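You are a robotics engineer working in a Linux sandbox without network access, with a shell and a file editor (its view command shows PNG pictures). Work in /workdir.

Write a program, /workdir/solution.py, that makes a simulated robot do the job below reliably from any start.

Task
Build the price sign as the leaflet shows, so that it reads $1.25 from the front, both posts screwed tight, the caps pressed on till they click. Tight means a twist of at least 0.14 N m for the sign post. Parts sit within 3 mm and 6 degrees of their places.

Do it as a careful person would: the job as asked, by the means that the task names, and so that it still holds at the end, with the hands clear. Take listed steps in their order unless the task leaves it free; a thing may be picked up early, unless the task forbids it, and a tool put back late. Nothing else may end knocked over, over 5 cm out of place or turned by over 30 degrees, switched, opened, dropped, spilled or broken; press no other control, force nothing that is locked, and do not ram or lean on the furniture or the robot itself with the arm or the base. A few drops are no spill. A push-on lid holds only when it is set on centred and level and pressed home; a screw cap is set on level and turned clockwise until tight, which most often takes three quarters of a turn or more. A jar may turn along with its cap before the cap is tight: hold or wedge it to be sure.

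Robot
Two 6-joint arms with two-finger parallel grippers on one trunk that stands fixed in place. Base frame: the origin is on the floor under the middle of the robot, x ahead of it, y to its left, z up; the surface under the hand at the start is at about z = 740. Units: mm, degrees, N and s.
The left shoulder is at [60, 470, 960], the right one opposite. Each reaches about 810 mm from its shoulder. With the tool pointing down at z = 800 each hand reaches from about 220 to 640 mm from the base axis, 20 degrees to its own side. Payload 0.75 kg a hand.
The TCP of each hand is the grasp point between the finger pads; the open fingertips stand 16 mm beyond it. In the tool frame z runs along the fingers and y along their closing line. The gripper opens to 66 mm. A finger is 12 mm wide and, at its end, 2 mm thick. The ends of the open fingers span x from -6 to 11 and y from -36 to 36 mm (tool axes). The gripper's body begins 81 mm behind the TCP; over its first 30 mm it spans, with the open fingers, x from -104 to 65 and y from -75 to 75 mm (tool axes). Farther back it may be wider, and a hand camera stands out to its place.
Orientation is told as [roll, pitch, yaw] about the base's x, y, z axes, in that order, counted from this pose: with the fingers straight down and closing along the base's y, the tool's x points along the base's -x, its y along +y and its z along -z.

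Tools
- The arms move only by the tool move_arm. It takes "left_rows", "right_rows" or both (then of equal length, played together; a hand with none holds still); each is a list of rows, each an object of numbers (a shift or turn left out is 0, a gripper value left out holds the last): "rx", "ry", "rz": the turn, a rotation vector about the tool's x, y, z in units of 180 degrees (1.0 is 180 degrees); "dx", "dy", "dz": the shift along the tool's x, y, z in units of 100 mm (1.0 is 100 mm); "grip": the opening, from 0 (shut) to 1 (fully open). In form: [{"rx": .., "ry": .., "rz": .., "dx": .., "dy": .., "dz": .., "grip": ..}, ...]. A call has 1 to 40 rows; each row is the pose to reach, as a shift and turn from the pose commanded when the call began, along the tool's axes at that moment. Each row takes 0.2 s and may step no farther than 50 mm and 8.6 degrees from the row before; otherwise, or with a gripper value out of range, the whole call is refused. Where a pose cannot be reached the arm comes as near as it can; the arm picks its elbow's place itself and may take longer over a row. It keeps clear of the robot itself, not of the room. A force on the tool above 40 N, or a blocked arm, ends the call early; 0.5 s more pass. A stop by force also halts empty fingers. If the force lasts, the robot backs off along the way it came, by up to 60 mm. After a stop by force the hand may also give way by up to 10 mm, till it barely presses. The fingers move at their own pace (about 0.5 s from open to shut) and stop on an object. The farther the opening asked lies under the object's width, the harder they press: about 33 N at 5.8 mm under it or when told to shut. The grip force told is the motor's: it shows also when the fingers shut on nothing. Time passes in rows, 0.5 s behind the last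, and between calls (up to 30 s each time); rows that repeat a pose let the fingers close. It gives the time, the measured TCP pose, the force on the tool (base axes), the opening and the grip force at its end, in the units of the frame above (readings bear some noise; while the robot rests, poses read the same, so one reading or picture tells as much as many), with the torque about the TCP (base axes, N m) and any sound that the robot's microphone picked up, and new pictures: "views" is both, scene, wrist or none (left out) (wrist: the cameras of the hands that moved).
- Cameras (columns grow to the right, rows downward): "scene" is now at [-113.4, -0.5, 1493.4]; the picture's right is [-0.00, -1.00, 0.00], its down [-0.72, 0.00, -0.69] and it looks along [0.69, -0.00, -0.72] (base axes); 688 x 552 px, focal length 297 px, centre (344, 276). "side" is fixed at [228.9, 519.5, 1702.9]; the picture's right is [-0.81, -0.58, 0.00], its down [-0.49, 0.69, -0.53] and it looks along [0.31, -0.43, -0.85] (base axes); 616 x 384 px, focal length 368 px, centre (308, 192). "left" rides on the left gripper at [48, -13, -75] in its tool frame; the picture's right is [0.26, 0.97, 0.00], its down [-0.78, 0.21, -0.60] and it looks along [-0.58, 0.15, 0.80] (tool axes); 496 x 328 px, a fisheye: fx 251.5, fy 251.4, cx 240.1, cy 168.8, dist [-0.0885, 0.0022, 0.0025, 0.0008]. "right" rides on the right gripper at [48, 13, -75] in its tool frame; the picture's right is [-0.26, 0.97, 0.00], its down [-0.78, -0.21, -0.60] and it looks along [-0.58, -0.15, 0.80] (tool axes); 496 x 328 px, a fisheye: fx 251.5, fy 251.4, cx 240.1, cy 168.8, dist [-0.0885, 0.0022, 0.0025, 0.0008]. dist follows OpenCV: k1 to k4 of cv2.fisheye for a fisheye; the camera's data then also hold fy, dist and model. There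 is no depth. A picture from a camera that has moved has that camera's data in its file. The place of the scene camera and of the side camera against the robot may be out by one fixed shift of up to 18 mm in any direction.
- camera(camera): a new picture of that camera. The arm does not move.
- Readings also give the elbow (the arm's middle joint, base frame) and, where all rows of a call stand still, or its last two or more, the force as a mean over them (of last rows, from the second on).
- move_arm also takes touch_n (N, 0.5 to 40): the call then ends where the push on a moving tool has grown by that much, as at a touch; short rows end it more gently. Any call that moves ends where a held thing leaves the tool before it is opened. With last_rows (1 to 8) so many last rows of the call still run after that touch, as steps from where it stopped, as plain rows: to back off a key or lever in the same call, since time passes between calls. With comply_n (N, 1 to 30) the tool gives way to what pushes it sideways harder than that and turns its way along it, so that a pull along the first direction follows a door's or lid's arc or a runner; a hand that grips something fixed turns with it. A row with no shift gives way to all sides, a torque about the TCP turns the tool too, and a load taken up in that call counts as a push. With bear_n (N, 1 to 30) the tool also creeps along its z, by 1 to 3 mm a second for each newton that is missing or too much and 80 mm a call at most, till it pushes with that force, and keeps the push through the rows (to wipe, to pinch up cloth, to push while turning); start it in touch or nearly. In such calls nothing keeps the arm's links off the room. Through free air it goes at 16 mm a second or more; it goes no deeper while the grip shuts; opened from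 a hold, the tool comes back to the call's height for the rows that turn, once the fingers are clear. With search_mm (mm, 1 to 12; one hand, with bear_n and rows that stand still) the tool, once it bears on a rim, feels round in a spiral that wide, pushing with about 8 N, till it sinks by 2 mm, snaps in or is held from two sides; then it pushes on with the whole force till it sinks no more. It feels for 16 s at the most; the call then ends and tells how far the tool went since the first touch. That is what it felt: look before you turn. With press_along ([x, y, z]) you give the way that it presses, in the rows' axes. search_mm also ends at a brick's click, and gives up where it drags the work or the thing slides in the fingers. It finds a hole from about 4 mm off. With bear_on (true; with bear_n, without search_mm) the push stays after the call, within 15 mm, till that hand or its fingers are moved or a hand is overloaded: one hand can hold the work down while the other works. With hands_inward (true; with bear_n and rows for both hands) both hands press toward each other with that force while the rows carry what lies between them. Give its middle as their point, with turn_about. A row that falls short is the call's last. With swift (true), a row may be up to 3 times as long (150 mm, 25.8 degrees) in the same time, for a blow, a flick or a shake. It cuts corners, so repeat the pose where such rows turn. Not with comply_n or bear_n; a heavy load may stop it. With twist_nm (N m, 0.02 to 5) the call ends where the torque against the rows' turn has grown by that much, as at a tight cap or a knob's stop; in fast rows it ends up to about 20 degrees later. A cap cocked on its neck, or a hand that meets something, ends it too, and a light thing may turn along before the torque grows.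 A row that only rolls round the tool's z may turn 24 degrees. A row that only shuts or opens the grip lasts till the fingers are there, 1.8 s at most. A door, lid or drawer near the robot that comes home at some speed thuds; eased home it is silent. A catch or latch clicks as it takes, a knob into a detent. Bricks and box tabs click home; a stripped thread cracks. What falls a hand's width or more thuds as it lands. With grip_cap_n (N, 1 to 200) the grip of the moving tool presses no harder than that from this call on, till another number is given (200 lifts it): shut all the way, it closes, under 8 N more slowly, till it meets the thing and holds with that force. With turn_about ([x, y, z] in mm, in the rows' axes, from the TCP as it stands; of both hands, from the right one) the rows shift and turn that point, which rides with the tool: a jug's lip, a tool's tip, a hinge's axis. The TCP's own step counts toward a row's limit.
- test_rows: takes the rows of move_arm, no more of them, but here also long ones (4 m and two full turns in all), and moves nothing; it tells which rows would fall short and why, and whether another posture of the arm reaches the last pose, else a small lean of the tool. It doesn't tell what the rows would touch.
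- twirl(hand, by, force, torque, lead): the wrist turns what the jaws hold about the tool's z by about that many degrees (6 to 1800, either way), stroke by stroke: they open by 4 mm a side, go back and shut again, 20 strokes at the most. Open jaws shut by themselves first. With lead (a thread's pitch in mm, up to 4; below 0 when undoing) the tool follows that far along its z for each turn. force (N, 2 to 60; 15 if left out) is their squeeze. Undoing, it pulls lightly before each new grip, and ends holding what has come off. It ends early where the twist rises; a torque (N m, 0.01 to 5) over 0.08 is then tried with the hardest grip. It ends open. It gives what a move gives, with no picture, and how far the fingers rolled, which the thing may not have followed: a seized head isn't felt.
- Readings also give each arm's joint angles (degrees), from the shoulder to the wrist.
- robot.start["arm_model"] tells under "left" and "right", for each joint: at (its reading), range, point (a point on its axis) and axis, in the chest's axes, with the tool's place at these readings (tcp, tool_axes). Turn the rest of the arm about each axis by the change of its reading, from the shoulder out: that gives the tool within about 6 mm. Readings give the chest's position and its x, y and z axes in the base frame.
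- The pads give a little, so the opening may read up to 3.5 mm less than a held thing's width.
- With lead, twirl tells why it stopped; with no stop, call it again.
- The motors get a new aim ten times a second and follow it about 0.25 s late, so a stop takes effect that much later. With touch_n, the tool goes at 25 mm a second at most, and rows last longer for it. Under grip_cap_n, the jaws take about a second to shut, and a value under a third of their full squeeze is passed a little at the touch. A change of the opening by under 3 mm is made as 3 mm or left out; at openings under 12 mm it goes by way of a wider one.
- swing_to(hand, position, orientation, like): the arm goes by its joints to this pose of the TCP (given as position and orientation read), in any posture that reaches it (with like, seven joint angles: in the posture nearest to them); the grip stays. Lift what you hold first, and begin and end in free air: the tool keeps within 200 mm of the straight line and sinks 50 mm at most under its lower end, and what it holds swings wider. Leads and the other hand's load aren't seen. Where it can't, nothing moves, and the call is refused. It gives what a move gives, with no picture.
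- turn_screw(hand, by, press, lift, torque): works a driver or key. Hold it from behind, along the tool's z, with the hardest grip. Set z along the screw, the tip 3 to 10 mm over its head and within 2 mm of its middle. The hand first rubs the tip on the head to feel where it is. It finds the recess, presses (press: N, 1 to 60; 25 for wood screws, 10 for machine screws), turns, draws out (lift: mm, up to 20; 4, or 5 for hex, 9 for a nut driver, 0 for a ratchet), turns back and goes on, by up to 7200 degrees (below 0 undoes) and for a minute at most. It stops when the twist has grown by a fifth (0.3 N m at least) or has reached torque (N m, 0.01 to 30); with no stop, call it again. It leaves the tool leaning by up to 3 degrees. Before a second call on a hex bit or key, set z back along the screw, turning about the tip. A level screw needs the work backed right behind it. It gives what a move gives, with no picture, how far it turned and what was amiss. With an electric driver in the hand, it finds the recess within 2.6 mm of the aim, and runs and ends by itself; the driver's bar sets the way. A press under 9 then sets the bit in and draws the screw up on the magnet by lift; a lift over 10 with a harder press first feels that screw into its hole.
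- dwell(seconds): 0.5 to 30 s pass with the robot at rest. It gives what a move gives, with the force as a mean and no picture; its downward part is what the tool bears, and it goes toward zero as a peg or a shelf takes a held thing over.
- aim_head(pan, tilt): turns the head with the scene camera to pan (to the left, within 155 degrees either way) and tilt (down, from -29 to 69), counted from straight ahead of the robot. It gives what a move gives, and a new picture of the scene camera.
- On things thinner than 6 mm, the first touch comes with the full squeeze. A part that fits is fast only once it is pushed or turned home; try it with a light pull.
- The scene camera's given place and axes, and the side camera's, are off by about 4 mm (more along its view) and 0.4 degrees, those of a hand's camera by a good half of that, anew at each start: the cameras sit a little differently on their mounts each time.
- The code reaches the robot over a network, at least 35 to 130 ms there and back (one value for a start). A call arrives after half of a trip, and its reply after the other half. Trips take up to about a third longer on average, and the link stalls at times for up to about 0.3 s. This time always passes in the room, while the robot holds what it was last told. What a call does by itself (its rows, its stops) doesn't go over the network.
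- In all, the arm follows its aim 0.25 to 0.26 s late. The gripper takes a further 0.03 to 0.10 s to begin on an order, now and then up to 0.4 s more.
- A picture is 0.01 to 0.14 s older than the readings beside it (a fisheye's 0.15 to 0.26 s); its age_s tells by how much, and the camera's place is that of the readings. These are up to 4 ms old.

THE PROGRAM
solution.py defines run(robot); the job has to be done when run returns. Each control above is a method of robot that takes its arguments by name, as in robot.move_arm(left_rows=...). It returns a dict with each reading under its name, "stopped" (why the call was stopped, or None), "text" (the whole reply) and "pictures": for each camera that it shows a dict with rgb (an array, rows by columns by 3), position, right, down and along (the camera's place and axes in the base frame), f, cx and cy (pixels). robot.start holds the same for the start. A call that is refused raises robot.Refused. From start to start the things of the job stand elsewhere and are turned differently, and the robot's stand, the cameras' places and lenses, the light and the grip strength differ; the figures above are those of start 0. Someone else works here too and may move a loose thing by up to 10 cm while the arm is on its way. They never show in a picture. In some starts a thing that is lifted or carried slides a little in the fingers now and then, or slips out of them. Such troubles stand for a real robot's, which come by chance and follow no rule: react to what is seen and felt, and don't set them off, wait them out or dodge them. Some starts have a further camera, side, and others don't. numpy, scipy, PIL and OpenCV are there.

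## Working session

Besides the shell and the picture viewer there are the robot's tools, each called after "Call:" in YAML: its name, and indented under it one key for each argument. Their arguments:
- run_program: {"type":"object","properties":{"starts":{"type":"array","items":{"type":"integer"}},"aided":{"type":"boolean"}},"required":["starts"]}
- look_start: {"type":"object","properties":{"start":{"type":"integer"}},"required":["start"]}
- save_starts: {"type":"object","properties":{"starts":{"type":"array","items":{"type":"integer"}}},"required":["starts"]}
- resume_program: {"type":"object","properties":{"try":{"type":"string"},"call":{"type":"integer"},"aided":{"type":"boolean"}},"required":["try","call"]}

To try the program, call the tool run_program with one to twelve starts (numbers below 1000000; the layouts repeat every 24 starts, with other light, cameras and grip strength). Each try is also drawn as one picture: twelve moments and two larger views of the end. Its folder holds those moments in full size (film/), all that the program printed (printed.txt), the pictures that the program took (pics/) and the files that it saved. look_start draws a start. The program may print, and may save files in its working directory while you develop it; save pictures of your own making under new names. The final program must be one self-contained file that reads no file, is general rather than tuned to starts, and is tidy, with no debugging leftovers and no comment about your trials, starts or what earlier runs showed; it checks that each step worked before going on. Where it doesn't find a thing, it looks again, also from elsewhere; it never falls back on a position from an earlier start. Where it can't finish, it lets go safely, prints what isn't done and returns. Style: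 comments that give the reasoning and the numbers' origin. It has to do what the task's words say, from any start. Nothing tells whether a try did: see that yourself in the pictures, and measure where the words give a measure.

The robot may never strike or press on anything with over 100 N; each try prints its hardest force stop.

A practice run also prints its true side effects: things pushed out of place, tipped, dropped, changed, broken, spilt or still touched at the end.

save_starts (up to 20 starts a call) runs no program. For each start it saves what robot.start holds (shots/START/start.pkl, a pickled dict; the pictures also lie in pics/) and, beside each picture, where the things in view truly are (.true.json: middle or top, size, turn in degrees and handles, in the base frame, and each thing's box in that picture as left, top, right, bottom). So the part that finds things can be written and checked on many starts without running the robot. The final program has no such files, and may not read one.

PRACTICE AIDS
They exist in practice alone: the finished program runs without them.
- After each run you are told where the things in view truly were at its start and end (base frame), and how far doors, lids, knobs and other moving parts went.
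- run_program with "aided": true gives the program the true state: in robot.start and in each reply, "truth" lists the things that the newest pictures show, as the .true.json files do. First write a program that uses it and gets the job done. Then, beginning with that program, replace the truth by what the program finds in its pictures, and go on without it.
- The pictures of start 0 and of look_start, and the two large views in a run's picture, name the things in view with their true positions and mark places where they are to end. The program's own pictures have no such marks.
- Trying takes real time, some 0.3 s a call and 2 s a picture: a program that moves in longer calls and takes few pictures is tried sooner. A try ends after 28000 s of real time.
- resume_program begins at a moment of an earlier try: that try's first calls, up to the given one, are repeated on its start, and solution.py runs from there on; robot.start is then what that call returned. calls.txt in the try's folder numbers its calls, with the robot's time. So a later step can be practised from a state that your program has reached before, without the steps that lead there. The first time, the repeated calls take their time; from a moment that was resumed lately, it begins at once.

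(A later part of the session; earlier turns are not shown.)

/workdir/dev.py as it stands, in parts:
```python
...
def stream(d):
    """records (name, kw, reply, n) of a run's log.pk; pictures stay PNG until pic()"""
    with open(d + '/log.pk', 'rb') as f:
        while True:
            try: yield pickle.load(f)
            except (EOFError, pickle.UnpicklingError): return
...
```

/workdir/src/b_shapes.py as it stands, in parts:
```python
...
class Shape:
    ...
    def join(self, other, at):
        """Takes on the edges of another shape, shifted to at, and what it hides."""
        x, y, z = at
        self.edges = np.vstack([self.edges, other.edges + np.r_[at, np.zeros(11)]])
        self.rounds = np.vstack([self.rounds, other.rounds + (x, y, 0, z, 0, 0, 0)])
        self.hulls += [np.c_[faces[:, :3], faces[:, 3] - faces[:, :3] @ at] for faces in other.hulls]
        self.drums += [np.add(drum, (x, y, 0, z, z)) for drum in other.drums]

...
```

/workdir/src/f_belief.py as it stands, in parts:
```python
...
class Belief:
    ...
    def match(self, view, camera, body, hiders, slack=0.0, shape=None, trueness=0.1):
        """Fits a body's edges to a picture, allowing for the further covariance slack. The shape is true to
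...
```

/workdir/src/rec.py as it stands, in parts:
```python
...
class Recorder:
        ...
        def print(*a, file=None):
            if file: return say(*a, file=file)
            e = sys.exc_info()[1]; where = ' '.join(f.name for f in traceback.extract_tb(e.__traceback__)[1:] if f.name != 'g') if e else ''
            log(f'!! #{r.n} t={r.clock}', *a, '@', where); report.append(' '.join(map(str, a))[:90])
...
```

```bash
cd /workdir && cat > t121.py <<'EOF'
from dev import *
import re
for d in sorted(glob.glob('runs/'+sys.argv[1]+'_*')):
    tags={}
    for l in open(d+'/log.txt'):
        m=re.match(r'TILTS (.*) #(\d+)',l)
        if m: tags[int(m[2])]=m[1]
    out=[]
    for name,kw,r,k in stream(d):
        if name=='camera' and k in tags:
            T={t['name']:t for t in r.get('truth') or []}
            h,g,b=T.get('red header card'),T.get('grooved rail'),T.get('sign base')
            if h and g:
                out.append('%s:%d/%d/%.1f'%({'b':'b','a':'P' if 'poke' in tags[k] else 'R'}[tags[k][0]],h['tilt'],g['tilt'],np.hypot(*(np.array(h['centre'][:2])-g['centre'][:2]))))
    print(d[-3:],' '.join(out))
EOF
python t121.py 036; cat src/e_parts.py; cat src/i_finding.py
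```

```text
179 b:0/0/0.0 P:6/2/3.6 R:2/2/1.0 b:2/2/1.0 P:6/1/4.1 R:1/1/1.4
180 b:1/1/1.0 P:6/2/4.1 R:1/1/1.0 b:1/1/1.0 P:5/1/3.6 R:1/0/1.0
181 
182 b:2/2/1.4 P:2/2/1.4 R:2/2/1.4 b:2/2/1.4 P:6/1/3.2 R:1/1/1.0
183 b:1/1/1.0 P:6/2/4.1 R:0/0/1.0 b:0/0/1.0 P:6/1/3.6 R:1/1/1.0
184 b:0/0/0.0 P:6/2/2.8 R:2/2/1.0 b:2/2/1.0 P:4/1/2.2 R:1/1/1.4
185 b:1/1/0.0 P:5/2/3.6 R:5/2/3.6 b:5/2/3.6 P:5/0/3.6 R:0/0/0.0
186 b:1/1/1.0 P:5/2/2.2 R:2/2/0.0 b:2/2/0.0 P:6/1/3.2 R:0/0/1.0
187 b:1/1/1.4 P:2/2/1.0 R:2/2/1.0 b:2/2/1.0 P:5/0/3.2 R:0/0/0.0
188 b:1/1/1.0 P:6/2/4.1 R:2/1/1.0 b:2/1/1.0 P:5/1/3.6 R:0/0/1.0
189 b:2/2/1.0 P:7/2/4.5 R:2/2/1.0 b:2/2/1.0 b:2/2/1.0 P:6/1/3.6 R:0/0/0.0
190 b:1/1/0.0 P:5/2/3.2 R:1/1/0.0 b:1/1/0.0 P:5/0/2.8 R:1/1/1.0
# ---------------------------------------------------------------------------
# The kit, measured from close pictures. A part's origin is the middle of its underside;
# x runs to the right of someone who reads the sign, y to its back, z up.
# ---------------------------------------------------------------------------

BASE_TOP = 15.0
STUD_X, STUD_Y, STUD_TOP = 112.0, 7.5, 30.0
FOOT_SLOT_Y = -32.5
POST_FOOT, POST_SHOULDER, POST_TOP = 40.0, 114.0, 146.0
RAIL_HEIGHT = {"tile rail": 20.0, "grooved rail": 22.0}
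TILE_HEIGHT, TILE_THICK = 72.0, 6.0
SLOT_X = (-74.0, -33.0, 0.0, 33.0, 74.0)
PRICE = "$1.25"
ROUND = ("post", "cap")
# What stands in the two holders: the tiles in their rack, of which one slot is narrow, and the cards in their stand.
CONTENTS = {"rack": [("point tile" if x == 78 else "tile", (x, 0, 4)) for x in (-78, -26, 26, 78)]
            + [("tile", (x, 65, 36)) for x in (-52, 0, 52)],
            "stand": [("header card", (0, 22, 4.5)), ("foot card", (0, -22, 4.5))]}


def base_shape():
    """Only the edges of its top: the glossy sides mirror the table and merge with their shadow."""
    corners = np.array([(1, 1, 1), (-1, 1, 1), (-1, -1, 1), (1, -1, 1)]) * (131.7, 47.2, BASE_TOP - 0.4)  # less the rounding
    shape = Shape().solid(np.vstack([corners, corners * (1, 1, 0)]))
    for a, b in zip(corners, np.roll(corners, -1, 0)):
        out = 0.01 * unit(np.cross(b - a, UP))
        shape.line(a, b, out + UP, out - UP, BLUE)
    shape.slot(0, FOOT_SLOT_Y, BASE_TOP, 42.5, 6.3, BLUE)
    for x in (-STUD_X, STUD_X):
        shape.drum(x, STUD_Y, 3.6, BASE_TOP, STUD_TOP - 1, CHROME)
    return shape


def rail_shape(height, bore, slots):
    shape = Shape().box((-98, -10.95, 0), (98, 10.95, height - 0.3), DARK)
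    for side in (-1, 1):
        shape.drum(side * STUD_X, 0, 12, 0, height, DARK).rim(side * STUD_X, 0, height, bore, 1, DARK, True)
        shape.block((side * 90, side * 108), (-8, 8), (0, height + 0.3))
    for x, long, wide in slots:
        shape.slot(x, 0, height, long, wide, DARK)
    return shape


def post_shape(stuff, thickness=1.0, aside=0.0):
    shape = Shape()
    for radius, low, high in (13, 0, POST_FOOT), (6.5, POST_FOOT, POST_SHOULDER), (3.95, POST_SHOULDER, POST_TOP):
        shape.drum(aside * radius, 0, thickness * radius, low, high, stuff)
    return shape


def tile_shape(wide):
    return Shape().box((-wide / 2, -TILE_THICK / 2, 0), (wide / 2, TILE_THICK / 2, TILE_HEIGHT), YELLOW)


def cap_shape():
    dome = [(2.6 + 7.3 * np.cos(a), 14.7 + 7.3 * np.sin(a)) for a in np.radians(np.arange(0, 90, 1.5))]
    shape = Shape()
    shape.lathe(0, 0, [(9.9, z) for z in range(1, 15)] + dome, RED)
    shape.rim(0, 0, 0, 9.85, -1, RED, step=1.0)
    return shape.pillar(0, 0, 9.9, 0, 14.7).pillar(0, 0, 7, 14.7, 20.4).pillar(0, 0, 2.6, 20.4, 22)


def card_shape(top, tabs, tab_wide, tab_high, stuff):
    """top is the outline from the lower right corner round to the lower left one."""
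    outline = list(top)
    shape = Shape().solid([(x, y, z) for x, z in top for y in (-2, 2)])
    for x in tabs:
        left, right = x - tab_wide / 2, x + tab_wide / 2
        outline += [(left, tab_high), (left, 0), (right, 0), (right, tab_high)]
        shape.block((left, right), (-2, 2), (0, tab_high))
    return shape.plate(outline, 4, stuff)


def mirrored(half):
    return list(half) + [(-x, z) for x, z in half[::-1] if x]


SHAPES = {
    "base": base_shape(),
    "post": post_shape(CHROME),
    # Only the upper part shows, which mirrors the grey ceiling; the rest mirrors the table.
    "fallen post": post_shape(SILVER, 0.8, -0.28),
    "tile rail": rail_shape(RAIL_HEIGHT["tile rail"], 7.2, [(x, 37 if x else 21, 8.2) for x in SLOT_X]),
    "grooved rail": rail_shape(RAIL_HEIGHT["grooved rail"], 4.65, [(x, 31, 6.0) for x in (-49, 49)]),
    "tile": tile_shape(36),
    "point tile": tile_shape(20),
    "cap": cap_shape(),
    "header card": card_shape(mirrored([(95, 11)] + [(x, 81 - 14 * (x / 95) ** 2) for x in (95, 76, 57, 38, 19, 0)]),
                              (-50, 50), 31.5, 11, RED),
    "foot card": card_shape(mirrored([(42.2, 11), (45, 13.8), (45, 42.2), (42.2, 45)]), (0,), 41, 11, WHITE),
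    "rack": Shape().box((-110, -17.7, 0), (110, 17.7, 17.2), SLATE).box((-110, 47.3, 0), (110, 82.7, 49), SLATE),
    "stand": Shape().box((-85.4, -37, 0), (85.4, 37, 14.7), SLATE),
}


# ---------------------------------------------------------------------------
# Finding things: colours say where a thing may be, its edges whether it is there.
# ---------------------------------------------------------------------------

# The table between the robot's deck, the leaflets, the neighbouring kit and the wall.
TABLE_GRID = np.array(list(itertools.product(np.arange(205, 745, 4.0), np.arange(-480, 700, 4.0), [TABLE])))


def likeness(view, camera):
    """For each stuff a picture that tells from 0 to 1 how much a pixel looks like it.
    Colours count against the table's, which takes out the light's strength and cast."""
    pixels = view.project(carry(inverse(camera.pose), TABLE_GRID[::23]))
    u, v = np.round(pixels[view.sees(pixels)]).astype(int).T
    smooth = cv2.GaussianBlur(view.rgb, (0, 0), 0.8) + 8
    table = smooth[v, u][smooth[v, u, 0] > 1.1 * smooth[v, u, 2]]  # wood is the only large thing redder than blue
    r, g, b = np.log(smooth / (np.median(table, 0) if len(table) else 128)).transpose(2, 0, 1)
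    blue, red, yellow = ramp(b - r, 0.65, 0.95), ramp(r - g, 0.25, 0.55), ramp(g - b, 0.3, 0.6)
    grey = np.maximum(ramp(b - r, 0.1, 0.25) * ramp(-r, 0.1, 0.3), ramp(-g, 0.55, 0.85))
    # Unlike the walls and the table's glare, which are as grey, a fallen post is narrow.
    silver = ramp(cv2.morphologyEx(b - r, cv2.MORPH_TOPHAT, np.ones((27, 27))), 0.1, 0.22) * ramp(r, -0.5, -0.25)
    return {BLUE: blue, RED: red, YELLOW: yellow, DARK: grey * (1 - blue) * (1 - red), CHROME: silver * (1 - blue)}


def covered(view, camera, small, large):
    """The pixels on which these solids are seen, with a margin."""
    mask, back = np.zeros((view.height, view.width), np.uint8), inverse(camera.pose)
    for shape, place in small:
        points = carry(back @ place, shape.skin)
        points = points[unit(points)[:, 2] > 0.3]
        if len(points):
            cv2.fillConvexPoly(mask, cv2.convexHull(np.round(view.project(points)).astype(np.int32)), 1)
    rows, columns = np.mgrid[0:view.height:4, 0:view.width:4]
    far = view.rays(np.c_[columns.ravel(), rows.ravel()] + 1.5) * 2000
    for shape, place in large:
        there = inverse(back @ place)
        hidden = shape.hides(there[:3, 3], carry(there, far), 0).reshape(rows.shape)
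        mask |= np.kron(hidden, np.ones((4, 4), np.uint8))[:view.height, :view.width]
    return (cv2.dilate(mask, np.ones((5, 5), np.uint8)) > 0) | ~view.usable


UNSEEN = 0.3  # what a hidden point counts, between the 0 of a wrong look and the 1 of the right one


def peaks(scores, places, most):
    """The best few (score, place) that lie apart."""
    found = []
    while len(found) < most and scores.max(initial=0) > 0.42:
        found.append((scores.max(), places[scores.argmax()]))
        scores = np.where(length(places - found[-1][1]) < 25, 0, scores)
    return found


def colour_sightings(view, camera, like, hidden, points, rests, grid, most):
    """The few (score, pose) at which a thing's points fall best on its colour. rests are the ways in which
    it may lie at the origin, grid the places to try."""
    back = inverse(camera.pose)
    image = cv2.GaussianBlur(np.where(hidden, UNSEEN, like).astype(np.float32), (0, 0), 0.8)
    wide = cv2.dilate(image, np.ones((7, 7), np.uint8))

    def values(image, P):
        P = carry(back, P)
        return np.where(P[..., 2] > 20, view.sample(image, view.project(P)), UNSEEN).mean(1)

    found, kept = [], []
    for rest in rests:
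        turned = carry(rest, points)
        places = grid[np.concatenate([values(wide, part[:, None] + turned[:6]) > 0.5 for part in np.array_split(grid, 4)])]
        if len(places):
            places = places[::len(places) // 8000 + 1]
            scores = values(image, places[:, None] + turned)
            found += [(score, shifted(rest, at)) for score, at in peaks(scores, places, most)]
    for score, place in sorted(found, key=lambda item: -item[0]):
        if len(kept) < most and all(length(carry(place, points) - carry(other, points)).mean() > 12 for _, other in kept):
            kept.append((score, place))
    return kept


def post_sightings(view, camera, hidden, grid, most):
    """A standing post mirrors the table: the few (score, pose) at which its sides fall best on edges."""
    level = np.log(cv2.GaussianBlur(view.rgb, (0, 0), 0.7) + 12)
    du, dv = (cv2.Sobel(level, cv2.CV_32F, *order, scale=1 / 8) for order in ((1, 0), (0, 1)))
    # For each of twelve directions, where an edge runs that way rather than across it.
    edges = np.array([cv2.dilate(ramp(length(c * du + s * dv) - 1.5 * length(c * dv - s * du), 0.005, 0.04), np.ones((2, 2)))
                      for c, s in zip(np.cos(np.arange(12) * np.pi / 12), np.sin(np.arange(12) * np.pi / 12))])
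    edges[:, hidden] = UNSEEN
    back = inverse(camera.pose)
    grid = grid[view.sees(view.project(carry(back, grid + 20 * UP))) & (carry(back, grid)[:, 2] > 20)]
    side, scores = unit(np.cross(UP, grid - camera.pose[:3, 3])), np.zeros(len(grid))
    rows = SHAPES["post"].rounds[::4, 2:4]
    for radius, z in rows:
        ends = [view.project(carry(back, grid + s * radius * side + z * UP)) for s in (-1, 1)]
        direction = np.round(np.arctan2(*(ends[1] - ends[0]).T[::-1]) * 12 / np.pi).astype(int) % 12
        for u, v in (np.ceil(end).astype(int).T for end in ends):
            scores += edges[direction, v.clip(0, view.height - 1), u.clip(0, view.width - 1)] / (2 * len(rows))
    return [(score, pose(at)) for score, at in peaks(scores, grid, most)]


def scattered(points):
    return np.random.default_rng(0).permutation(points)[:90]


def turns(angles):
    return [pose(R=rot_z(angle)) for angle in angles]


# A post that has fallen over rests on the upper edge of its foot and on its tip.
FALLEN = pose((0, 0, 16.4), rot_y(94.9))


def resting(place):
    """The nearest pose in which a thing stands on the table or, if it is not upright, lies there as a fallen post."""
    if upright(place):
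        return standing(*place[:2, 3], yaw_of(place))
    return standing(*place[:2, 3], yaw_of(place @ inverse(FALLEN))) @ FALLEN


# For each kind: its stuff, points that show this stuff, and how it may rest on the table.
# The rack and the stand, which face the robot, are known by the plain rims of the tiles and of the red card in them.
LOOKS = {
    "rack": (YELLOW, scattered([np.add(at, (0.84 * x, -3, z)) for kind, at in CONTENTS["rack"]
                                for x in (SHAPES[kind].low[0], SHAPES[kind].high[0]) for z in range(18, 72, 9)]),
             turns(range(-130, -49, 4))),
    "stand": (RED, scattered([(x, 20, z) for x in range(-88, 89, 11)
                              for z in (21 if abs(x) > 70 else 74 - 14 * (x / 95) ** 2, 81 - 14 * (x / 95) ** 2)]),
              turns(range(-130, -49, 8))),
    "base": (BLUE, scattered(SHAPES["base"].skin * 0.96), turns(range(0, 180, 4))),
    "tile rail": (DARK, scattered(SHAPES["tile rail"].skin * (1, 0.8, 0.9)), turns(range(0, 180, 3))),
    "grooved rail": (DARK, scattered(SHAPES["grooved rail"].skin * (1, 0.8, 0.9)), turns(range(0, 180, 3))),
    "cap": (RED, scattered(SHAPES["cap"].skin * 0.8), turns([0])),
    "post": (CHROME, scattered([(0, y, z) for z in range(2, 146, 5) for y in ((-6, 0, 6) if z < POST_FOOT else (0,))]),
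             [turn @ FALLEN for turn in turns(range(0, 360, 3))]),
}
# The stuffs for which each kind could be taken.
MISTAKEN = {"base": (DARK,), "rack": (DARK,), "stand": (DARK,), "tile rail": (DARK, CHROME),
            "grooved rail": (DARK, CHROME), "tile": (YELLOW, DARK, CHROME), "point tile": (YELLOW, DARK, CHROME),
            "cap": (RED,), "header card": (RED, DARK), "foot card": (DARK,), "post": ()}
# Slots that tell the base's front from its back, and the tile rail from the grooved one: points in the
# slots, and the steps from there to points that are plain on either.
MARKS = {"base": ([(x, FOOT_SLOT_Y, BASE_TOP - 1) for x in range(-14, 15, 4)], [(0, -2 * FOOT_SLOT_Y, 0)]),
         "tile rail": ([(x, 0, 19) for x in (-86, -80, -74, -4, 4, 74, 80, 86)], [(0, -7.5, 1), (0, 7.5, 1)])}


def in_sight(view, camera, points, hiders):
    """The pixels of points in the room, and which of them the picture shows."""
    P = carry(inverse(camera.pose), points)
    pixels = view.project(P)
    seen = (P[:, 2] > 5) & view.sees(pixels)
    for shape, place in hiders:
        back = inverse(place)
        seen[seen] = ~shape.hides(carry(back, camera.pose[:3, 3]), carry(back, points[seen]), 0.5)
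    return pixels, seen


def slot_contrast(view, camera, kind, place, hiders):
    """How much darker, as a logarithm, a base's or rail's marks are than plain; None if they are hidden."""
    points, steps = MARKS["base" if kind == "base" else "tile rail"]
    points = np.add(points, (0, 0, 2 * (kind == "grooved rail")))
    levels, seen = [], True
    for step in [(0, 0, 0)] + steps:
        pixels, shown = in_sight(view, camera, carry(place, points + step), hiders)
        levels.append(np.log(view.sample(view.rgb, pixels[None])[0].mean(1) + 8))
        seen = seen & shown
    return float(np.mean((np.mean(levels[1:], 0) - levels[0])[seen])) if np.sum(seen) >= 4 else None


def rail_ends(view, camera, place, hiders):
    """A rail's long edges fit anywhere along it. So for each end: how dark it looks, from 0 to 1, some 20 mm
    inside and some 25 mm outside; nan where that is hidden."""
    view.likeness, shades = view.likeness or likeness(view, camera), []
    for side, x in itertools.product((-1, 1), (104, 150)):
        points = [(side * x + step, y, 10) for step in (-6, 0, 6) for y in (-4, 4)]
        pixels, seen = in_sight(view, camera, carry(place, points), hiders)
        shades.append(view.sample(view.likeness[DARK], pixels[None])[0][seen].mean() if seen.sum() >= 4 else np.nan)
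    return np.reshape(shades, (2, 2)).T


# The middle lines of the price's characters, in mm on a tile's face.
STROKES = {"$": [(7, 11), (4, 16), (-3, 16), (-7, 11), (-5, 5), (5, -5), (7, -11), (3, -16), (-4, -16), (-7, -11)],
           "1": [(-4, 12), (3, 17), (3, -18)],
           "2": [(-7, 10), (-4, 17), (3, 17), (7, 11), (5, 3), (-6, -13), (-7, -17), (8, -17)],
           "5": [(7, 17), (-6, 17), (-6, 1), (0, 5), (6, 1), (7, -10), (3, -17), (-3, -17), (-7, -10)]}


def read_tile(view, camera, tile, hiders):
    """How well a tile's face matches each character; nothing if the face is hidden."""
    x, z = np.meshgrid(np.arange(-16, 17.0), np.arange(69, 13, -1.0))
    points = carry(tile.pose, np.c_[x.ravel(), np.full(x.size, -TILE_THICK / 2), z.ravel()])
    pixels, seen = in_sight(view, camera, points, hiders)
    if seen.mean() < 0.95:
        return {}
    level = np.log(view.sample(view.rgb, pixels.reshape(*x.shape, 2))[..., 0] + 8)
    ink, scores = (np.percentile(level, 85, axis=1, keepdims=True) - level).astype(np.float32), {}
    for sign, stroke in STROKES.items():
        glyph = cv2.polylines(np.zeros((48, 26), np.float32), [np.array(stroke) * (1, -1) + (13, 24)], False, 1, 3)
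        scores[sign] = cv2.matchTemplate(ink, cv2.GaussianBlur(glyph, (0, 0), 1.3), cv2.TM_CCOEFF_NORMED).max()
    return scores


STATION_HEIGHT = 995.0  # the fingers then pass 90 mm above the tallest loose thing
SWEEP = [np.array([x, y, TABLE]) for x in (540.0, 360.0) for y in (300.0, 100.0, -100.0, -300.0, 500.0)]


class Finding(Room):
    def __init__(self, robot):
        super().__init__(robot)
        self.head, self.views, self.surveyed = None, [], False

    def expect(self, kind):
        """A thing of the kit that is yet to be found."""
        body = self.add(kind, pose(), np.zeros(6))
        body.lost = True
        for part, at in CONTENTS.get(kind, ()):
            self.add(part, pose(at), sigmas((2, 1, 0.6) if kind == "stand" else (0.5, 0.4, 0.3), (1.5, 0.4, 0.5)), body)
        return body

    def overview(self):
        view = View(self.robot.camera(camera="scene")["pictures"]["scene"])
        if self.head is None:
            self.head = self.belief.add(Body("camera", view.given), sigmas(9.0, 0.4))
        return view, self.head

    def lay(self, body, place, shift, angle):
        """The body lies on the table at place, give or take so many mm and degrees."""
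        self.belief.put(body, None, place, np.zeros(6))
        self.belief.loosen(body, on_table(body, shift, angle))

    def sightings(self, body, view, camera):
        stuff, points, rests = LOOKS[body.kind]
        known = [other for other in self.bodies if not other.missing]
        small = [(other.shape, other.pose) for other in known if stuff in MISTAKEN[other.kind]]
        small += [solid for arm in self.arms.values() if arm is not camera.parent for solid in arm.solids()]
        large = FIXTURES + [(NEIGHBOUR_KIT, rack.pose) for rack in known if rack.kind == "rack"]
        hidden = covered(view, camera, small, large)
        found = []
        if stuff == CHROME:
            grid = TABLE_GRID
            for other in known:
                at, shape = carry(inverse(other.pose), grid), other.shape
                grid = grid[np.any((at < shape.low - 9) | (at > shape.high + 9), 1)]
            found = post_sightings(view, camera, hidden, grid, 8)
            if not self.surveyed:  # nothing has been touched yet, so none has fallen
                return found
        view.likeness = view.likeness or likeness(view, camera)
        return found + colour_sightings(view, camera, view.likeness[stuff], hidden, points, rests, TABLE_GRID, 5)

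    def search(self, body, view, camera):
        """Looks for a lost body all over one picture."""
        hiders, old, finds = self.hiders(camera, body, True), (body.parent, body.place), []
        facing = body.pose[:3, 0] if self.riders(body) else None
        for score, place in self.sightings(body, view, camera):
            self.lay(body, place, *((15.0, 6.0) if body.kind == "stand" else (5.0, 3.0)))
            match = self.belief.match(view, camera, body, hiders, shape=self.whole(body))
            # A far cap is too small for its edges to tell; chrome, which has only edges, must show them well.
            share = match.share if match else score * (body.kind == "cap")
            if share > (0.5 if body.kind != "post" else 0.76 if upright(place) else 0.62) and share + score > 1.1:
                place = place @ nudge(match.moved) if match else place
                if body.kind == "base" and facing is not None:  # what is built on it may hide its slot
                    place = place @ pose(R=rot_z(180 * (place[:3, 0] @ facing < 0)))
                else:
                    place = self.made_out(body, place, view, camera, hiders)
                finds += [] if place is None else [(share + score, place)]
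        if not finds:
            self.belief.put(body, *old, sigmas(3.0, 3.0))
            body.lost = True
            return False
        place = max(finds, key=lambda find: find[0])[1]
        body.place, body.checked = place, False
        self.lay(body, resting(place), 10.0 + length(place[:3, 3] - camera.pose[:3, 3]) / 200, 2.5)
        match = self.belief.match(view, camera, body, hiders, shape=self.whole(body))
        if match and match.share > 0.5:
            self.belief.accept(match, camera, body)
        return True

    def made_out(self, body, place, view, camera, hiders):
        """The pose of a find, a base's turned to have its slot in front; None if the find stands in another thing,
        is the other rail, or is a rail whose ends do not show."""
        others = [(other.shape, other.pose) for other in self.bodies if not other.missing and not other.rides_on(body)]
        if clearance([(body.shape, place)], others, 1) < -4:
            return None
        if body.kind != "base" and not body.kind.endswith("rail"):
            return place
        contrast = slot_contrast(view, camera, body.kind, place, hiders)
        if contrast is None:
            return None
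        if body.kind == "base":
            return place @ pose(R=rot_z(180 * (contrast < 0))) if abs(contrast) > 0.15 else None
        inside, outside = rail_ends(view, camera, place, hiders)
        located = np.any(inside - outside > 0.5) or np.all(inside > 0.8)
        # The tile rail's slots are darker by 0.7 and more; the grooved rail is plain there to within 0.1.
        return place if located and (contrast > 0.35) == (body.kind == "tile rail") else None

    def review(self, views):
        """Fits all that the pictures (view, camera) show, and notes which loose things are no longer where they were.
        Gives for each body in view the best share of its outline that was found."""
        shares, plain = {}, set()
        for view, camera in views:
            for body, match in self.study(view, camera).items():
                loose_rail = body.kind.endswith("rail") and body.parent is None
                slid = loose_rail and np.any(rail_ends(view, camera, body.pose, self.hiders(camera, body))[0] < 0.3)
                shares[body] = max(0.0 if slid else match.share, shares.get(body, 0.0))
                plain |= {body} if len(match.outline.pixels) > (18 if body.kind == "cap" else 45) else set()
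        for body in plain:
            body.checked |= shares[body] > (0.68 if body.shape is SHAPES["post"] else 0.55)
            vouched = any(shares[other] > 0.6 for other in plain if other.rides_on(body))
            if body.parent is None and shares[body] < (0.25 if body.checked else 0.42) and not vouched:
                body.lost = True
        # A false find may have been drawn onto a true one.
        for one, other in itertools.combinations([body for body in self.bodies if body.parent is None and not body.lost], 2):
            if length((one.pose - other.pose)[:2, 3]) < 15:
                one.lost = other.lost = True
        return shares

    def look(self, *arms):
        self.call("dwell", seconds=0.5)  # the pictures are a quarter of a second old
        self.views = [(self.picture(arm), arm.camera) for arm in arms]
        return self.review(self.views)

    def search_all(self, views):
        for kind in LOOKS:
            # What stands in a lost thing would pass for a loose part of its kind, and the red card for a cap.
            alike = self.all(kind, "header card") if kind == "cap" else self.all(kind)
            for body in self.all(kind):
                if body.lost and not any(other.missing and other.parent is not None for other in alike):
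                    any(self.search(body, *view) for view in views)

    def peer(self, point, tried, yaws=range(-120, 121, 30)):
        """Looks down on a point between a hand's fingers, from a place that is not among those tried for it."""
        options = []
        for arm, yaw, ahead in itertools.product(self.arms.values(), yaws, (140, 70, 200)):
            at = point[:2] - ahead * rot_z(yaw)[:2, 0]
            for height in (STATION_HEIGHT, STATION_HEIGHT + 60):
                q = arm.aim(pose((*at, height), tool_axes(yaw)), 1)
                new = min([length(at - old) for aim, old in tried if length(aim - point) < 60] + [160])
                if reserve(q) > 5 and new > 60:
                    cost = (np.abs(q - arm.q).max() / 90 + abs(ahead - 140) / 100 + (height - STATION_HEIGHT) / 50
                            + 3 * bool(arm.held) - new / 60)
                    options.append((cost, at, arm, q))
        for _, at, arm, q in sorted(options, key=lambda option: option[0]):
            if self.room(arm, q, self.obstacles(arm, other_arm=False), 25) >= 25:
                tried.append((point, at))
                self.travel(arm, q, None if arm.held else FULL_OPENING)
                return self.look(arm)
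        self.views = []
        return {}

    def find(self, patience):
        """Looks from ever more places until all loose things are found and have been seen from close by."""
        tried, swept, misses, overviewed = [], [], collections.Counter(), False
        for _ in range(patience):
            self.search_all(self.views)
            doubtful = [body for body in self.bodies if body.parent is None and (body.lost or not body.checked)]
            if not doubtful:
                return
            # Posts first, since the arms keep clear only of those that they know.
            body = min(doubtful, key=lambda body: (body.lost, body.kind != "post"))
            if not body.lost:
                share = self.peer(body.pose[:3, 3], tried).get(body, 0.0)
                misses[body] += 1
                if not body.checked and misses[body] % 3 == 0:
                    body.checked, body.lost = share > 0.5, share <= 0.5
            elif not overviewed:
                for arm in self.arms.values():
                    self.withdraw(arm)
                self.views, overviewed = [self.overview()], True
            else:
                # Where it was seen last, then ever farther from there.
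                last = body.pose[:3, 3] * (1, 1, 0) + TABLE * UP
                points = SWEEP + [last] * int(last[0] > 0)
                swept.append(min(points, key=lambda point: length(point - last) * (last[0] > 0)
                                 + 250 * sum(length(point - old) < 1 for old in swept)))
                self.peer(swept[-1], tried)

    def read_tiles(self, rack):
        """The tile for each character of the price."""
        tiles, tried, read = self.all("tile"), [], {}
        for x in (0, -50, 50, 0, -50, 50):
            facing = int(yaw_of(rack.pose)) + 90
            shares = self.peer(carry(rack.pose, (x, 30, 0)), tried, (facing, facing - 20, facing + 20))
            for (view, camera), tile in itertools.product(self.views, tiles):
                scores = read_tile(view, camera, tile, self.hiders(camera, tile)) if shares.get(tile, 0) > 0.6 else {}
                sign = max(scores, key=scores.get, default=None)
                # The right character matches by about 0.9, the most similar wrong one by 0.75.
                if sign and scores[sign] > read.get(sign, (0.82, None))[0]:
                    read[sign] = scores[sign], tile
            if len({tile for _, tile in read.values()}) == len(STROKES):
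                return {".": self.all("point tile")[0], **{sign: tile for sign, (_, tile) in read.items()}}
        raise Stuck("the tiles cannot be read")
```

```bash
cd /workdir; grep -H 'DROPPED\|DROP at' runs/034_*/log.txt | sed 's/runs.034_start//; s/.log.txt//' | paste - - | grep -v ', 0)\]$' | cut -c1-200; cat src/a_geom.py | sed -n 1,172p
```

```text
225:DROP at tile rail [435.53   0.19 814.62] [-0.04  0.07  1.  ]	225:DROPPED [([429.0, 1.0, 765.0], 107.0, 8)]
226:DROP at tile rail [324.18 -33.18 880.83] [-0.05 -0.06  1.  ]	226:DROPPED [([325.0, -31.0, 770.0], -138.0, 2)]
227:DROP at tile rail [298.07 -62.33 866.73] [-0.02  0.07  1.  ]	227:DROPPED [([272.0, -46.0, 752.0], 77.0, 90)]
227:DROP at grooved rail [368.85 -83.78 780.68] [0.04 0.01 1.  ]	227:DROPPED [([370.0, -82.0, 764.0], -26.0, 6)]
228:DROP at tile rail [312.64 -13.75 894.2 ] [-0.04 -0.04  1.  ]	228:DROPPED [([307.0, -15.0, 770.0], 24.0, 2)]
229:DROP at tile rail [317.49 -34.41 885.59] [ 0.01 -0.08  1.  ]	229:DROPPED [([320.0, -24.0, 772.0], -157.0, 89)]
230:DROP at grooved rail [ 410.68 -154.38  828.92] [-0.04 -0.05  1.  ]	230:DROPPED [([426.0, -206.0, 751.0], 19.0, 180)]
230:DROP at tile rail [299.05 -62.56 803.73] [-0.05  0.08  1.  ]	230:DROPPED []
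230:DROP at grooved rail [ 410.43 -106.98  812.19] [-0.06  0.03  1.  ]	230:DROPPED [([406.0, -103.0, 751.0], -63.0, 180)]
230:DROP at grooved rail [ 396.75 -101.03  837.95] [ 0.05 -0.06  1.  ]	230:DROPPED []
231:DROP at tile rail [321.82 -40.61 789.96] [-0.04 -0.04  1.  ]	231:DROPPED [([366.0, 7.0, 750.0], 147.0, 180)]
233:DROP at tile rail [ 442.46 -176.64  830.04] [-0.02  0.01  1.  ]	233:DROPPED [([455.0, -176.0, 763.0], -138.0, 6)]
234:DROP at tile rail [ 486.29 -283.67  813.47] [0.02 0.14 0.99]	234:DROPPED [([473.0, -287.0, 752.0], -70.0, 90)]
"""Builds the price sign so that it reads $1.25.

The arms are soft and lie millimetres from where they read, while the slots and bores have less than one
millimetre of play. So nothing is done by the readings alone: the parts' edges are fitted to the hand cameras'
pictures, one filter turns these fits into the true places of parts and hands, and each part is steered into its
seat while both cameras watch. The base is first slid to where both arms reach it; then the leaflet's steps
follow in their order, each checked by a look, the grip's width, the twist or the click, and tried again if it failed.
"""
import collections
import functools
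import itertools

import cv2
import numpy as np
from scipy.spatial import ConvexHull, cKDTree
from scipy.spatial.transform import Rotation

# ---------------------------------------------------------------------------
# Poses and the arms' kinematics. Lengths are mm, angles degrees, poses 4 x 4.
# ---------------------------------------------------------------------------

HANDS = ("left", "right")
OTHER = {"left": "right", "right": "left"}
TABLE = 740.0
DOWN = np.diag([-1.0, 1.0, -1.0])  # the tool's axes at orientation [0, 0, 0]
UP = np.array([0.0, 0.0, 1.0])

# Link lengths: robot.start["arm_model"] turned back to zero readings.
SHOULDER = {"left": np.array([60.0, 470.0, 960.0]), "right": np.array([60.0, -470.0, 960.0])}
ROLL_SIGN = {"left": -1.0, "right": 1.0}
UPPER_ARM = np.array([59.6, 0.0, 300.0])
FOREARM = 300.0
WRIST_TO_TCP = 199.8


def rot_x(a):
    c, s = np.cos(np.radians(a)), np.sin(np.radians(a))
    return np.array([[1, 0, 0], [0, c, -s], [0, s, c]])


def rot_y(a):
    c, s = np.cos(np.radians(a)), np.sin(np.radians(a))
    return np.array([[c, 0, s], [0, 1, 0], [-s, 0, c]])


def rot_z(a):
    c, s = np.cos(np.radians(a)), np.sin(np.radians(a))
    return np.array([[c, -s, 0], [s, c, 0], [0, 0, 1]])


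def turn(vector):
    return cv2.Rodrigues(np.radians(np.asarray(vector, float)))[0]


def turn_of(R):
    skew = np.array([R[2, 1] - R[1, 2], R[0, 2] - R[2, 0], R[1, 0] - R[0, 1]]) / 2
    sine, cosine = np.linalg.norm(skew), (np.trace(R) - 1) / 2
    if cosine < -0.9:
        return Rotation.from_matrix(R).as_rotvec(degrees=True)
    return np.degrees(skew * (np.arctan2(sine, cosine) / sine if sine > 1e-9 else 1.0))


def pose(p=(0, 0, 0), R=None):
    T = np.eye(4)
    T[:3, 3] = p
    if R is not None:
        T[:3, :3] = R
    return T


def nudge(x):
    """The pose of a shift x[:3] and a turn x[3:]."""
    return pose(x[:3], turn(x[3:]))


def gap(A, B):
    """Shift and turn from A to B, in A's axes."""
    D = inverse(A) @ B
    return np.r_[D[:3, 3], turn_of(D[:3, :3])]


def inverse(T):
    return pose(-T[:3, :3].T @ T[:3, 3], T[:3, :3].T)


def carry(T, points):
    return np.asarray(points, float) @ T[:3, :3].T + T[:3, 3]


def shifted(T, by):
    return pose(T[:3, 3] + by, T[:3, :3])


def between(A, B, share):
    return A @ nudge(gap(A, B) * share)


def standing(x, y, yaw=0.0, z=TABLE):
    return pose((x, y, z), rot_z(yaw))


def yaw_of(T):
    return np.degrees(np.arctan2(T[1, 0], T[0, 0]))


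def upright(T):
    return T[2, 2] > 0.7


def wrap(angle):
    return (angle + 180) % 360 - 180


def unit(v):
    v = np.asarray(v, float)
    return v / np.maximum(np.linalg.norm(v, axis=-1, keepdims=True), 1e-12)


def length(v):
    return np.linalg.norm(v, axis=-1)


def tool_axes(yaw=0.0, pitch=0.0):
    """Fingers down and turned by yaw, then tipped about their closing line to point along yaw."""
    return rot_z(yaw) @ rot_y(-pitch) @ DOWN


def links(hand, q):
    """The poses of the upper arm, the forearm and the tool at the six joint angles q."""
    s = ROLL_SIGN[hand]
    upper = pose(SHOULDER[hand], rot_z(s * q[0]) @ rot_y(q[1]))
    fore = upper @ pose(UPPER_ARM, rot_y(q[2]) @ rot_z(s * q[3]))
    return upper, fore, fore @ pose(UP * FOREARM, rot_y(q[4]) @ rot_z(s * q[5])) @ pose(UP * WRIST_TO_TCP)


def forward(hand, q):
    return links(hand, q)[2]


def jacobian(hand, q):
    """The tool's shift and turn, in its own axes, for a degree of each joint."""
    s, (upper, fore, tool) = ROLL_SIGN[hand], links(hand, q)
    wrist = carry(fore, UP * FOREARM)
    axes = np.array([s * UP, upper[:3, 1], upper[:3, 1], s * fore[:3, 2], fore[:3, 1], s * tool[:3, 2]])
    levers = tool[:3, 3] - np.array([upper[:3, 3], upper[:3, 3], fore[:3, 3], wrist, wrist, wrist])
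    return np.c_[np.radians(np.cross(axes, levers)) @ tool[:3, :3], axes @ tool[:3, :3]].T


def joints(hand, T):
    """Joint angles for a tool pose (elbow up, wrist bent down), or None beyond reach."""
    s = ROLL_SIGN[hand]
    w = T[:3, 3] - T[:3, 2] * WRIST_TO_TCP - SHOULDER[hand]
    upper, crank = length(UPPER_ARM), np.arctan2(UPPER_ARM[0], UPPER_ARM[2])
    cosine = (w @ w - upper ** 2 - FOREARM ** 2) / (2 * upper * FOREARM)
    if abs(cosine) >= 1:
        return None
    bend = np.arccos(cosine)
    swing = np.degrees(np.arctan2(w[1], w[0]))
    shoulder = np.degrees(np.arctan2(np.hypot(w[0], w[1]), w[2]) - crank
                          - np.arctan2(FOREARM * np.sin(bend), upper + FOREARM * cosine))
    elbow = np.degrees(bend + crank)
    M = (rot_z(swing) @ rot_y(shoulder + elbow)).T @ T[:3, :3]
    return np.array([s * swing, shoulder, elbow, s * np.degrees(np.arctan2(M[1, 2], M[0, 2])),
                     np.degrees(np.arccos(np.clip(M[2, 2], -1, 1))),
                     s * np.degrees(np.arctan2(M[2, 1], -M[2, 0]))])


def read_pose(reply, hand):
    R = Rotation.from_euler("xyz", reply[hand + "_orientation"], degrees=True).as_matrix() @ DOWN
    return pose(reply[hand + "_position"], R)
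```

```bash
cd /workdir && cat src/b_shapes.py src/f_belief.py
```

```text
# ---------------------------------------------------------------------------
# Shapes: the edges that a thing shows and the solids with which it hides others.
# ---------------------------------------------------------------------------

BLUE, YELLOW, RED, DARK, WHITE, CHROME, SLATE, SILVER = range(8)
EDGE_STEP = 2.0


class Shape:
    """Edge samples (point, tangent, the normals of the two faces, stuff, is a hole's rim),
    upright round bodies, whose outline depends on the viewpoint, and the solids that hide and collide."""

    def __init__(self):
        self.edges = np.zeros((0, 14))
        self.rounds = np.zeros((0, 7))  # x, y, radius, z, the normal's radial and z part, stuff
        self.hulls = []
        self.drums = []
        self.skin = np.zeros((0, 3))  # points on the solids
        self.grazing = 0.02  # the cosine at which a face must be seen for its edges to count

    def _add(self, points, tangents, first, second, stuff, hole=False):
        n = len(points)
        parts = [np.broadcast_to(v, (n, 3)) for v in (points, tangents, first, second)]
        self.edges = np.vstack([self.edges, np.hstack(parts + [np.tile([stuff, hole], (n, 1))])])

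    def line(self, a, b, first, second, stuff, hole=False):
        a, b = np.array(a, float), np.array(b, float)
        n = max(1, int(length(b - a) / EDGE_STEP) - 1)
        shares = (np.arange(n) + 1) / (n + 1)
        self._add(a + shares[:, None] * (b - a), unit(b - a), unit(first), unit(second), stuff, hole)

    def rim(self, x, y, z, radius, facing, stuff, hole=False, step=EDGE_STEP):
        a = np.linspace(0, 2 * np.pi, max(16, int(2 * np.pi * radius / step)), endpoint=False)
        out = np.c_[np.cos(a), np.sin(a), 0 * a]
        self._add(out * radius + (x, y, z), np.cross(UP, out), UP * facing, -out if hole else out, stuff, hole)

    def box(self, low, high, stuff):
        corners, axes = np.array([low, high], float), np.eye(3)
        for j, k in ((1, 2), (2, 0), (0, 1)):
            for u, v in itertools.product((0, 1), repeat=2):
                ends = corners.copy()
                ends[:, j], ends[:, k] = corners[u, j], corners[v, k]
                self.line(*ends, axes[j] * (2 * u - 1), axes[k] * (2 * v - 1), stuff)
        return self.block(*corners.T)

    def block(self, xs, ys, zs, step=6.0):
        return self.solid(list(itertools.product(xs, ys, zs)), step)

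    def solid(self, corners, step=6.0):
        hull = ConvexHull(corners)
        self.hulls.append(np.unique(hull.equations.round(6), axis=0))
        pairs = {tuple(sorted(pair)) for face in hull.simplices for pair in itertools.combinations(face, 2)}
        for a, b in hull.points[np.array(sorted(pairs))]:
            self._cover(np.linspace(a, b, int(length(b - a) / step) + 2))
        return self

    def pillar(self, x, y, radius, low, high):
        self.drums.append((x, y, radius, low, high))
        self._cover([(x + radius * np.cos(a), y + radius * np.sin(a), z) for a in np.arange(12) * np.pi / 6
                     for z in np.linspace(low, high, int((high - low) / 8) + 2)])
        return self

    def _cover(self, points):
        self.skin = np.unique(np.vstack([self.skin, points]).round(3), axis=0)
        self.low, self.high = self.skin.min(0), self.skin.max(0)

    def slot(self, x, y, z, long, wide, stuff):
        """Only its long sides: the chamfered ends seem to move with the light."""
        for s in (-1, 1):
            self.line((x - long / 2, y + s * wide / 2, z), (x + long / 2, y + s * wide / 2, z),
                      UP, (0, -s, 0), stuff, True)

    def lathe(self, x, y, profile, stuff):
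        """A smooth round surface through the (radius, z) points of profile, listed upward."""
        profile = np.array(profile, float)
        along = unit(np.gradient(profile, axis=0))
        n = len(profile)
        self.rounds = np.vstack([self.rounds, np.c_[np.tile([x, y], (n, 1)), profile, along[:, 1], -along[:, 0],
                                                    np.full(n, stuff)]])

    def drum(self, x, y, radius, low, high, stuff):
        heights = np.linspace(low, high, max(4, int((high - low) / EDGE_STEP) + 1))[1:-1]
        self.lathe(x, y, [(radius, z) for z in heights], stuff)
        self.rim(x, y, low, radius, -1, stuff)
        self.rim(x, y, high, radius, 1, stuff)
        return self.pillar(x, y, radius, low, high)

    def plate(self, outline, thick, stuff):
        """A card standing in the x-z plane; outline runs anticlockwise seen from the front (-y)."""
        points = np.array([(x, 0, z) for x, z in outline], float)
        half = np.array([0, thick / 2, 0])
        self.grazing = 0.3  # seen at a flatter angle, its lettering passes for its edge
        for a, b in zip(points, np.roll(points, -1, axis=0)):
            out = np.array([b[2] - a[2], 0, a[0] - b[0]])
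            for s in (-1, 1):
                self.line(a + s * half, b + s * half, (0, s, 0), out, stuff)
        return self

    def join(self, other, at):
        """Takes on the edges of another shape, shifted to at, and what it hides."""
        x, y, z = at
        self.edges = np.vstack([self.edges, other.edges + np.r_[at, np.zeros(11)]])
        self.rounds = np.vstack([self.rounds, other.rounds + (x, y, 0, z, 0, 0, 0)])
        self.hulls += [np.c_[faces[:, :3], faces[:, 3] - faces[:, :3] @ at] for faces in other.hulls]
        self.drums += [np.add(drum, (x, y, 0, z, z)) for drum in other.drums]

    def seen_from(self, eye):
        """Edges facing the eye: points, tangents, outward directions, stuff, kind (0 outline, 1 crease, 2 hole)."""
        P, T, A, B = (self.edges[:, i:i + 3] for i in (0, 3, 6, 9))
        sight = unit(eye - P)
        a, b = np.sum(A * sight, 1), np.sum(B * sight, 1)
        hole = self.edges[:, 13] > 0
        keep = np.where(hole, a > 0.15, np.maximum(a, b) > self.grazing)
        kind = np.where(hole, 2, np.minimum(a, b) > 0.02)
        # Across a crease or a hole's rim "outward" points from the first face to the second.
        out = np.where((kind == 0)[:, None], A + B, B - A * (kind == 1)[:, None])
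        found = [np.c_[P, T, out, self.edges[:, 12], kind][keep]]
        x, y, radius, z, radial, rising, stuff = self.rounds.T
        far, bearing = np.hypot(eye[0] - x, eye[1] - y), np.arctan2(eye[1] - y, eye[0] - x)
        cosine = (radial * radius + rising * (z - eye[2])) / np.maximum(radial * far, 1e-6)
        for s in (-1, 1):
            angle = bearing + s * np.arccos(np.clip(cosine, -1, 1))
            P = np.c_[x + radius * np.cos(angle), y + radius * np.sin(angle), z]
            N = np.c_[radial * np.cos(angle), radial * np.sin(angle), rising]
            found.append(np.c_[P, unit(np.cross(N, eye - P)), N, stuff, 0 * z][np.abs(cosine) < 1])
        return np.vstack(found)

    def hides(self, eye, points, grow):
        """Which of the points lie behind or in a solid that is grown by so many mm."""
        ray = points - eye
        ray = np.where(np.abs(ray) < 1e-9, 1e-9, ray)
        hidden = np.zeros(len(points), bool)
        for faces in self.hulls:
            rate = ray @ faces[:, :3].T
            t = (grow - faces[:, :3] @ eye - faces[:, 3]) / np.where(rate == 0, 1e-12, rate)
            enter, leave = np.where(rate < 0, t, -np.inf).max(1), np.where(rate < 0, np.inf, t).min(1)
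            hidden |= (enter < np.minimum(leave, 1)) & (leave > 0)
        for x, y, radius, low, high in self.drums:
            offset = eye[:2] - (x, y)
            a, b = np.sum(ray[:, :2] ** 2, 1), ray[:, :2] @ offset
            square = b * b - a * (offset @ offset - (radius + grow) ** 2)
            root = np.sqrt(np.maximum(square, 0))
            t = np.stack([(low - grow - eye[2]) / ray[:, 2], (high + grow - eye[2]) / ray[:, 2]])
            enter, leave = np.maximum(t.min(0), (-b - root) / a), np.minimum(t.max(0), (-b + root) / a)
            hidden |= (square > 0) & (enter < np.minimum(leave, 1)) & (leave > 0)
        return hidden

    def distance(self, points, far):
        """A lower bound of the points' least distance from the solids, at most far."""
        points = points[np.all((points > self.low - far) & (points < self.high + far), 1)]
        if not len(points):
            return far
        found = [(points @ faces[:, :3].T + faces[:, 3]).max(1).min() for faces in self.hulls]
        for x, y, radius, low, high in self.drums:
            found.append(np.maximum(length(points[:, :2] - (x, y)) - radius,
                                    np.abs(points[:, 2] - (low + high) / 2) - (high - low) / 2).min())
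        return min(far, *found)


def clearance(ours, theirs, far):
    """The least distance, at most far, between two lists of (shape, pose)."""
    if not ours or not theirs:
        return far
    centres = np.array([carry(T, (shape.low + shape.high) / 2) for shape, T in theirs])
    radii = np.array([length(shape.high - shape.low) / 2 for shape, _ in theirs])
    for shape, T in ours:
        back = inverse(T)
        outside = np.maximum(np.maximum(shape.low - carry(back, centres), carry(back, centres) - shape.high), 0)
        for i in np.flatnonzero(length(outside) - radii < far):
            other, there = theirs[i][0], back @ theirs[i][1]
            far = min(shape.distance(carry(there, other.skin), far), other.distance(carry(inverse(there), shape.skin), far))
            if far < -5:
                return far
    return far


# ---------------------------------------------------------------------------
# The belief: one Kalman filter over the arms' errors, the cameras' mounts and all parts' places.
# Every picture corrects them together, so a held part is known well against its target even
# though the arm itself is millimetres and degrees from where it reads.
# ---------------------------------------------------------------------------

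def transfer(T):
    """The matrix that turns a small shift and turn of a frame into that of a frame at T in it."""
    R, arm = T[:3, :3].T, np.radians(np.cross(np.eye(3), T[:3, 3]).T)
    return np.block([[R, R @ arm], [np.zeros((3, 3)), R]])


def sigmas(shift, angle):
    return np.r_[np.broadcast_to(shift, 3), np.broadcast_to(angle, 3)]


def spread_about(frame, sigma):
    """The covariance, in a body's axes, of shifts and turns of so many mm and degrees about a frame in it."""
    A = transfer(inverse(frame))
    return A @ np.diag(np.square(sigma)) @ A.T


# A fit of a body to a picture: the share of its outline that lies on edges, how many pixels were searched,
# how far it moved for that, and its covariances against the camera.
Match = collections.namedtuple("Match", "share outline reach moved prior after slack")


class Body:
    """A rigid thing whose place counts from its parent: another body, an arm, or the room (None)."""

    def __init__(self, kind, place, parent=None):
        self.kind, self.place, self.parent = kind, place, parent
        self.slots = self.play = None  # play: the mm and degrees by which it can move once it is fitted
        self.lost = self.checked = False

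    @property
    def pose(self):
        return self.place if self.parent is None else self.parent.pose @ self.place

    @property
    def shape(self):
        return SHAPES["fallen post" if self.kind == "post" and not upright(self.pose) else self.kind]

    @property
    def missing(self):
        return self.lost or isinstance(self.parent, Body) and self.parent.missing

    def slope(self, size):
        """How its pose, in its own axes, changes with the filter's state."""
        J = np.zeros((6, size)) if self.parent is None else transfer(self.place) @ self.parent.slope(size)
        J[:, self.slots] += np.eye(6)
        return J

    def correct(self, step):
        self.place = self.place @ nudge(step)

    def rides_on(self, other):
        return self is other or self.parent is other or isinstance(self.parent, Body) and self.parent.rides_on(other)


class Belief:
    def __init__(self):
        self.frames = []
        self.spread = np.zeros((0, 0))

    def add(self, frame, sigma):
        n = len(self.spread)
        frame.slots = slice(n, n + len(sigma))
        self.spread = np.pad(self.spread, (0, len(sigma)))
        self.spread[frame.slots, frame.slots] = np.diag(np.square(sigma))
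        self.frames.append(frame)
        return frame

    def slope(self, body, base=None):
        """How the body's pose against base changes with the state."""
        J = body.slope(len(self.spread))
        if base is not None:
            J = J - transfer(inverse(base.pose) @ body.pose) @ base.slope(len(self.spread))
        return J

    def doubt(self, body, base=None):
        J = self.slope(body, base)
        return J @ self.spread @ J.T

    def correct(self, step):
        for frame in self.frames:
            frame.correct(step[frame.slots])

    def rewrite(self, slots, rows, sigma):
        """The states in slots become rows @ state, with fresh noise."""
        F = np.eye(len(self.spread))
        F[slots] = rows
        self.spread = F @ self.spread @ F.T
        self.spread[slots, slots] += np.diag(np.square(sigma))

    def loosen(self, body, spread):
        self.spread[body.slots, body.slots] += spread

    def attach(self, body, parent, sigma=np.zeros(6)):
        """Hands the body to another parent where it is."""
        rows = self.slope(body, parent)
        body.place, body.parent = body.pose if parent is None else inverse(parent.pose) @ body.pose, parent
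        body.play = None
        self.rewrite(body.slots, rows, sigma)

    def put(self, body, parent, place, sigma):
        """Forgets where the body was: it is at place on parent."""
        body.place, body.parent, body.lost, body.play = place, parent, False, None
        self.rewrite(body.slots, 0.0, sigma)

    def pin(self, body, place, play):
        """The body is fitted to its parent, so it helps to place the cameras and cannot drift off."""
        self.put(body, body.parent, place, play)
        body.play = play

    def match(self, view, camera, body, hiders, slack=0.0, shape=None, trueness=0.1):
        """Fits a body's edges to a picture, allowing for the further covariance slack. The shape is true to
        so many mm, which no number of pictures improves. Gives None if too little of it is in view."""
        shape, back = shape or body.shape, inverse(camera.pose)
        place = start = back @ body.pose
        hiders = [(solid, back @ where) for solid, where in hiders]
        outline = Outline(view, shape, place, hiders)
        fewest = 9 if body.kind == "cap" else 14
        if len(outline.pixels) < fewest:
            return None
        prior = self.doubt(body, camera) + slack + np.diag(sigmas(trueness, 0.8 * trueness) ** 2)
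        wander = np.sqrt(np.sum(outline.slope @ prior * outline.slope, 1))
        widest = int(np.clip(3 * np.percentile(wander, 90) + 2, 4, 60))
        for reach in [widest] * (1 + (widest > 16)) + [10] * (widest > 10) + [4, 3]:
            moved = gap(start, place)
            outline = Outline(view, shape, place, hiders).search(reach)
            if len(outline.pixels) < fewest - 3:
                return None
            data = outline.slope, outline.offsets, outline.weights
            first = best_start(*data, -moved, prior, EDGE_NOISE) if reach > 4 else np.zeros(6)
            step, after, _ = settle(*data, -moved, prior, first, (2, 1.4, 1, 0.8, 0.8), EDGE_NOISE)
            place = place @ nudge(step)
        outline, moved = Outline(view, shape, place, hiders).search(3), gap(start, place)
        believable = moved @ np.linalg.solve(prior, moved) < 7 ** 2
        return Match(outline.found() * believable, outline, widest, moved, prior, after, slack)

    def accept(self, match, camera, body):
        self.loosen(body, match.slack)
        gain = self.spread @ self.slope(body, camera).T @ np.linalg.inv(match.prior)
        self.spread -= gain @ (match.prior - match.after) @ gain.T
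        self.spread = (self.spread + self.spread.T) / 2
        self.correct(gain @ match.moved)
```

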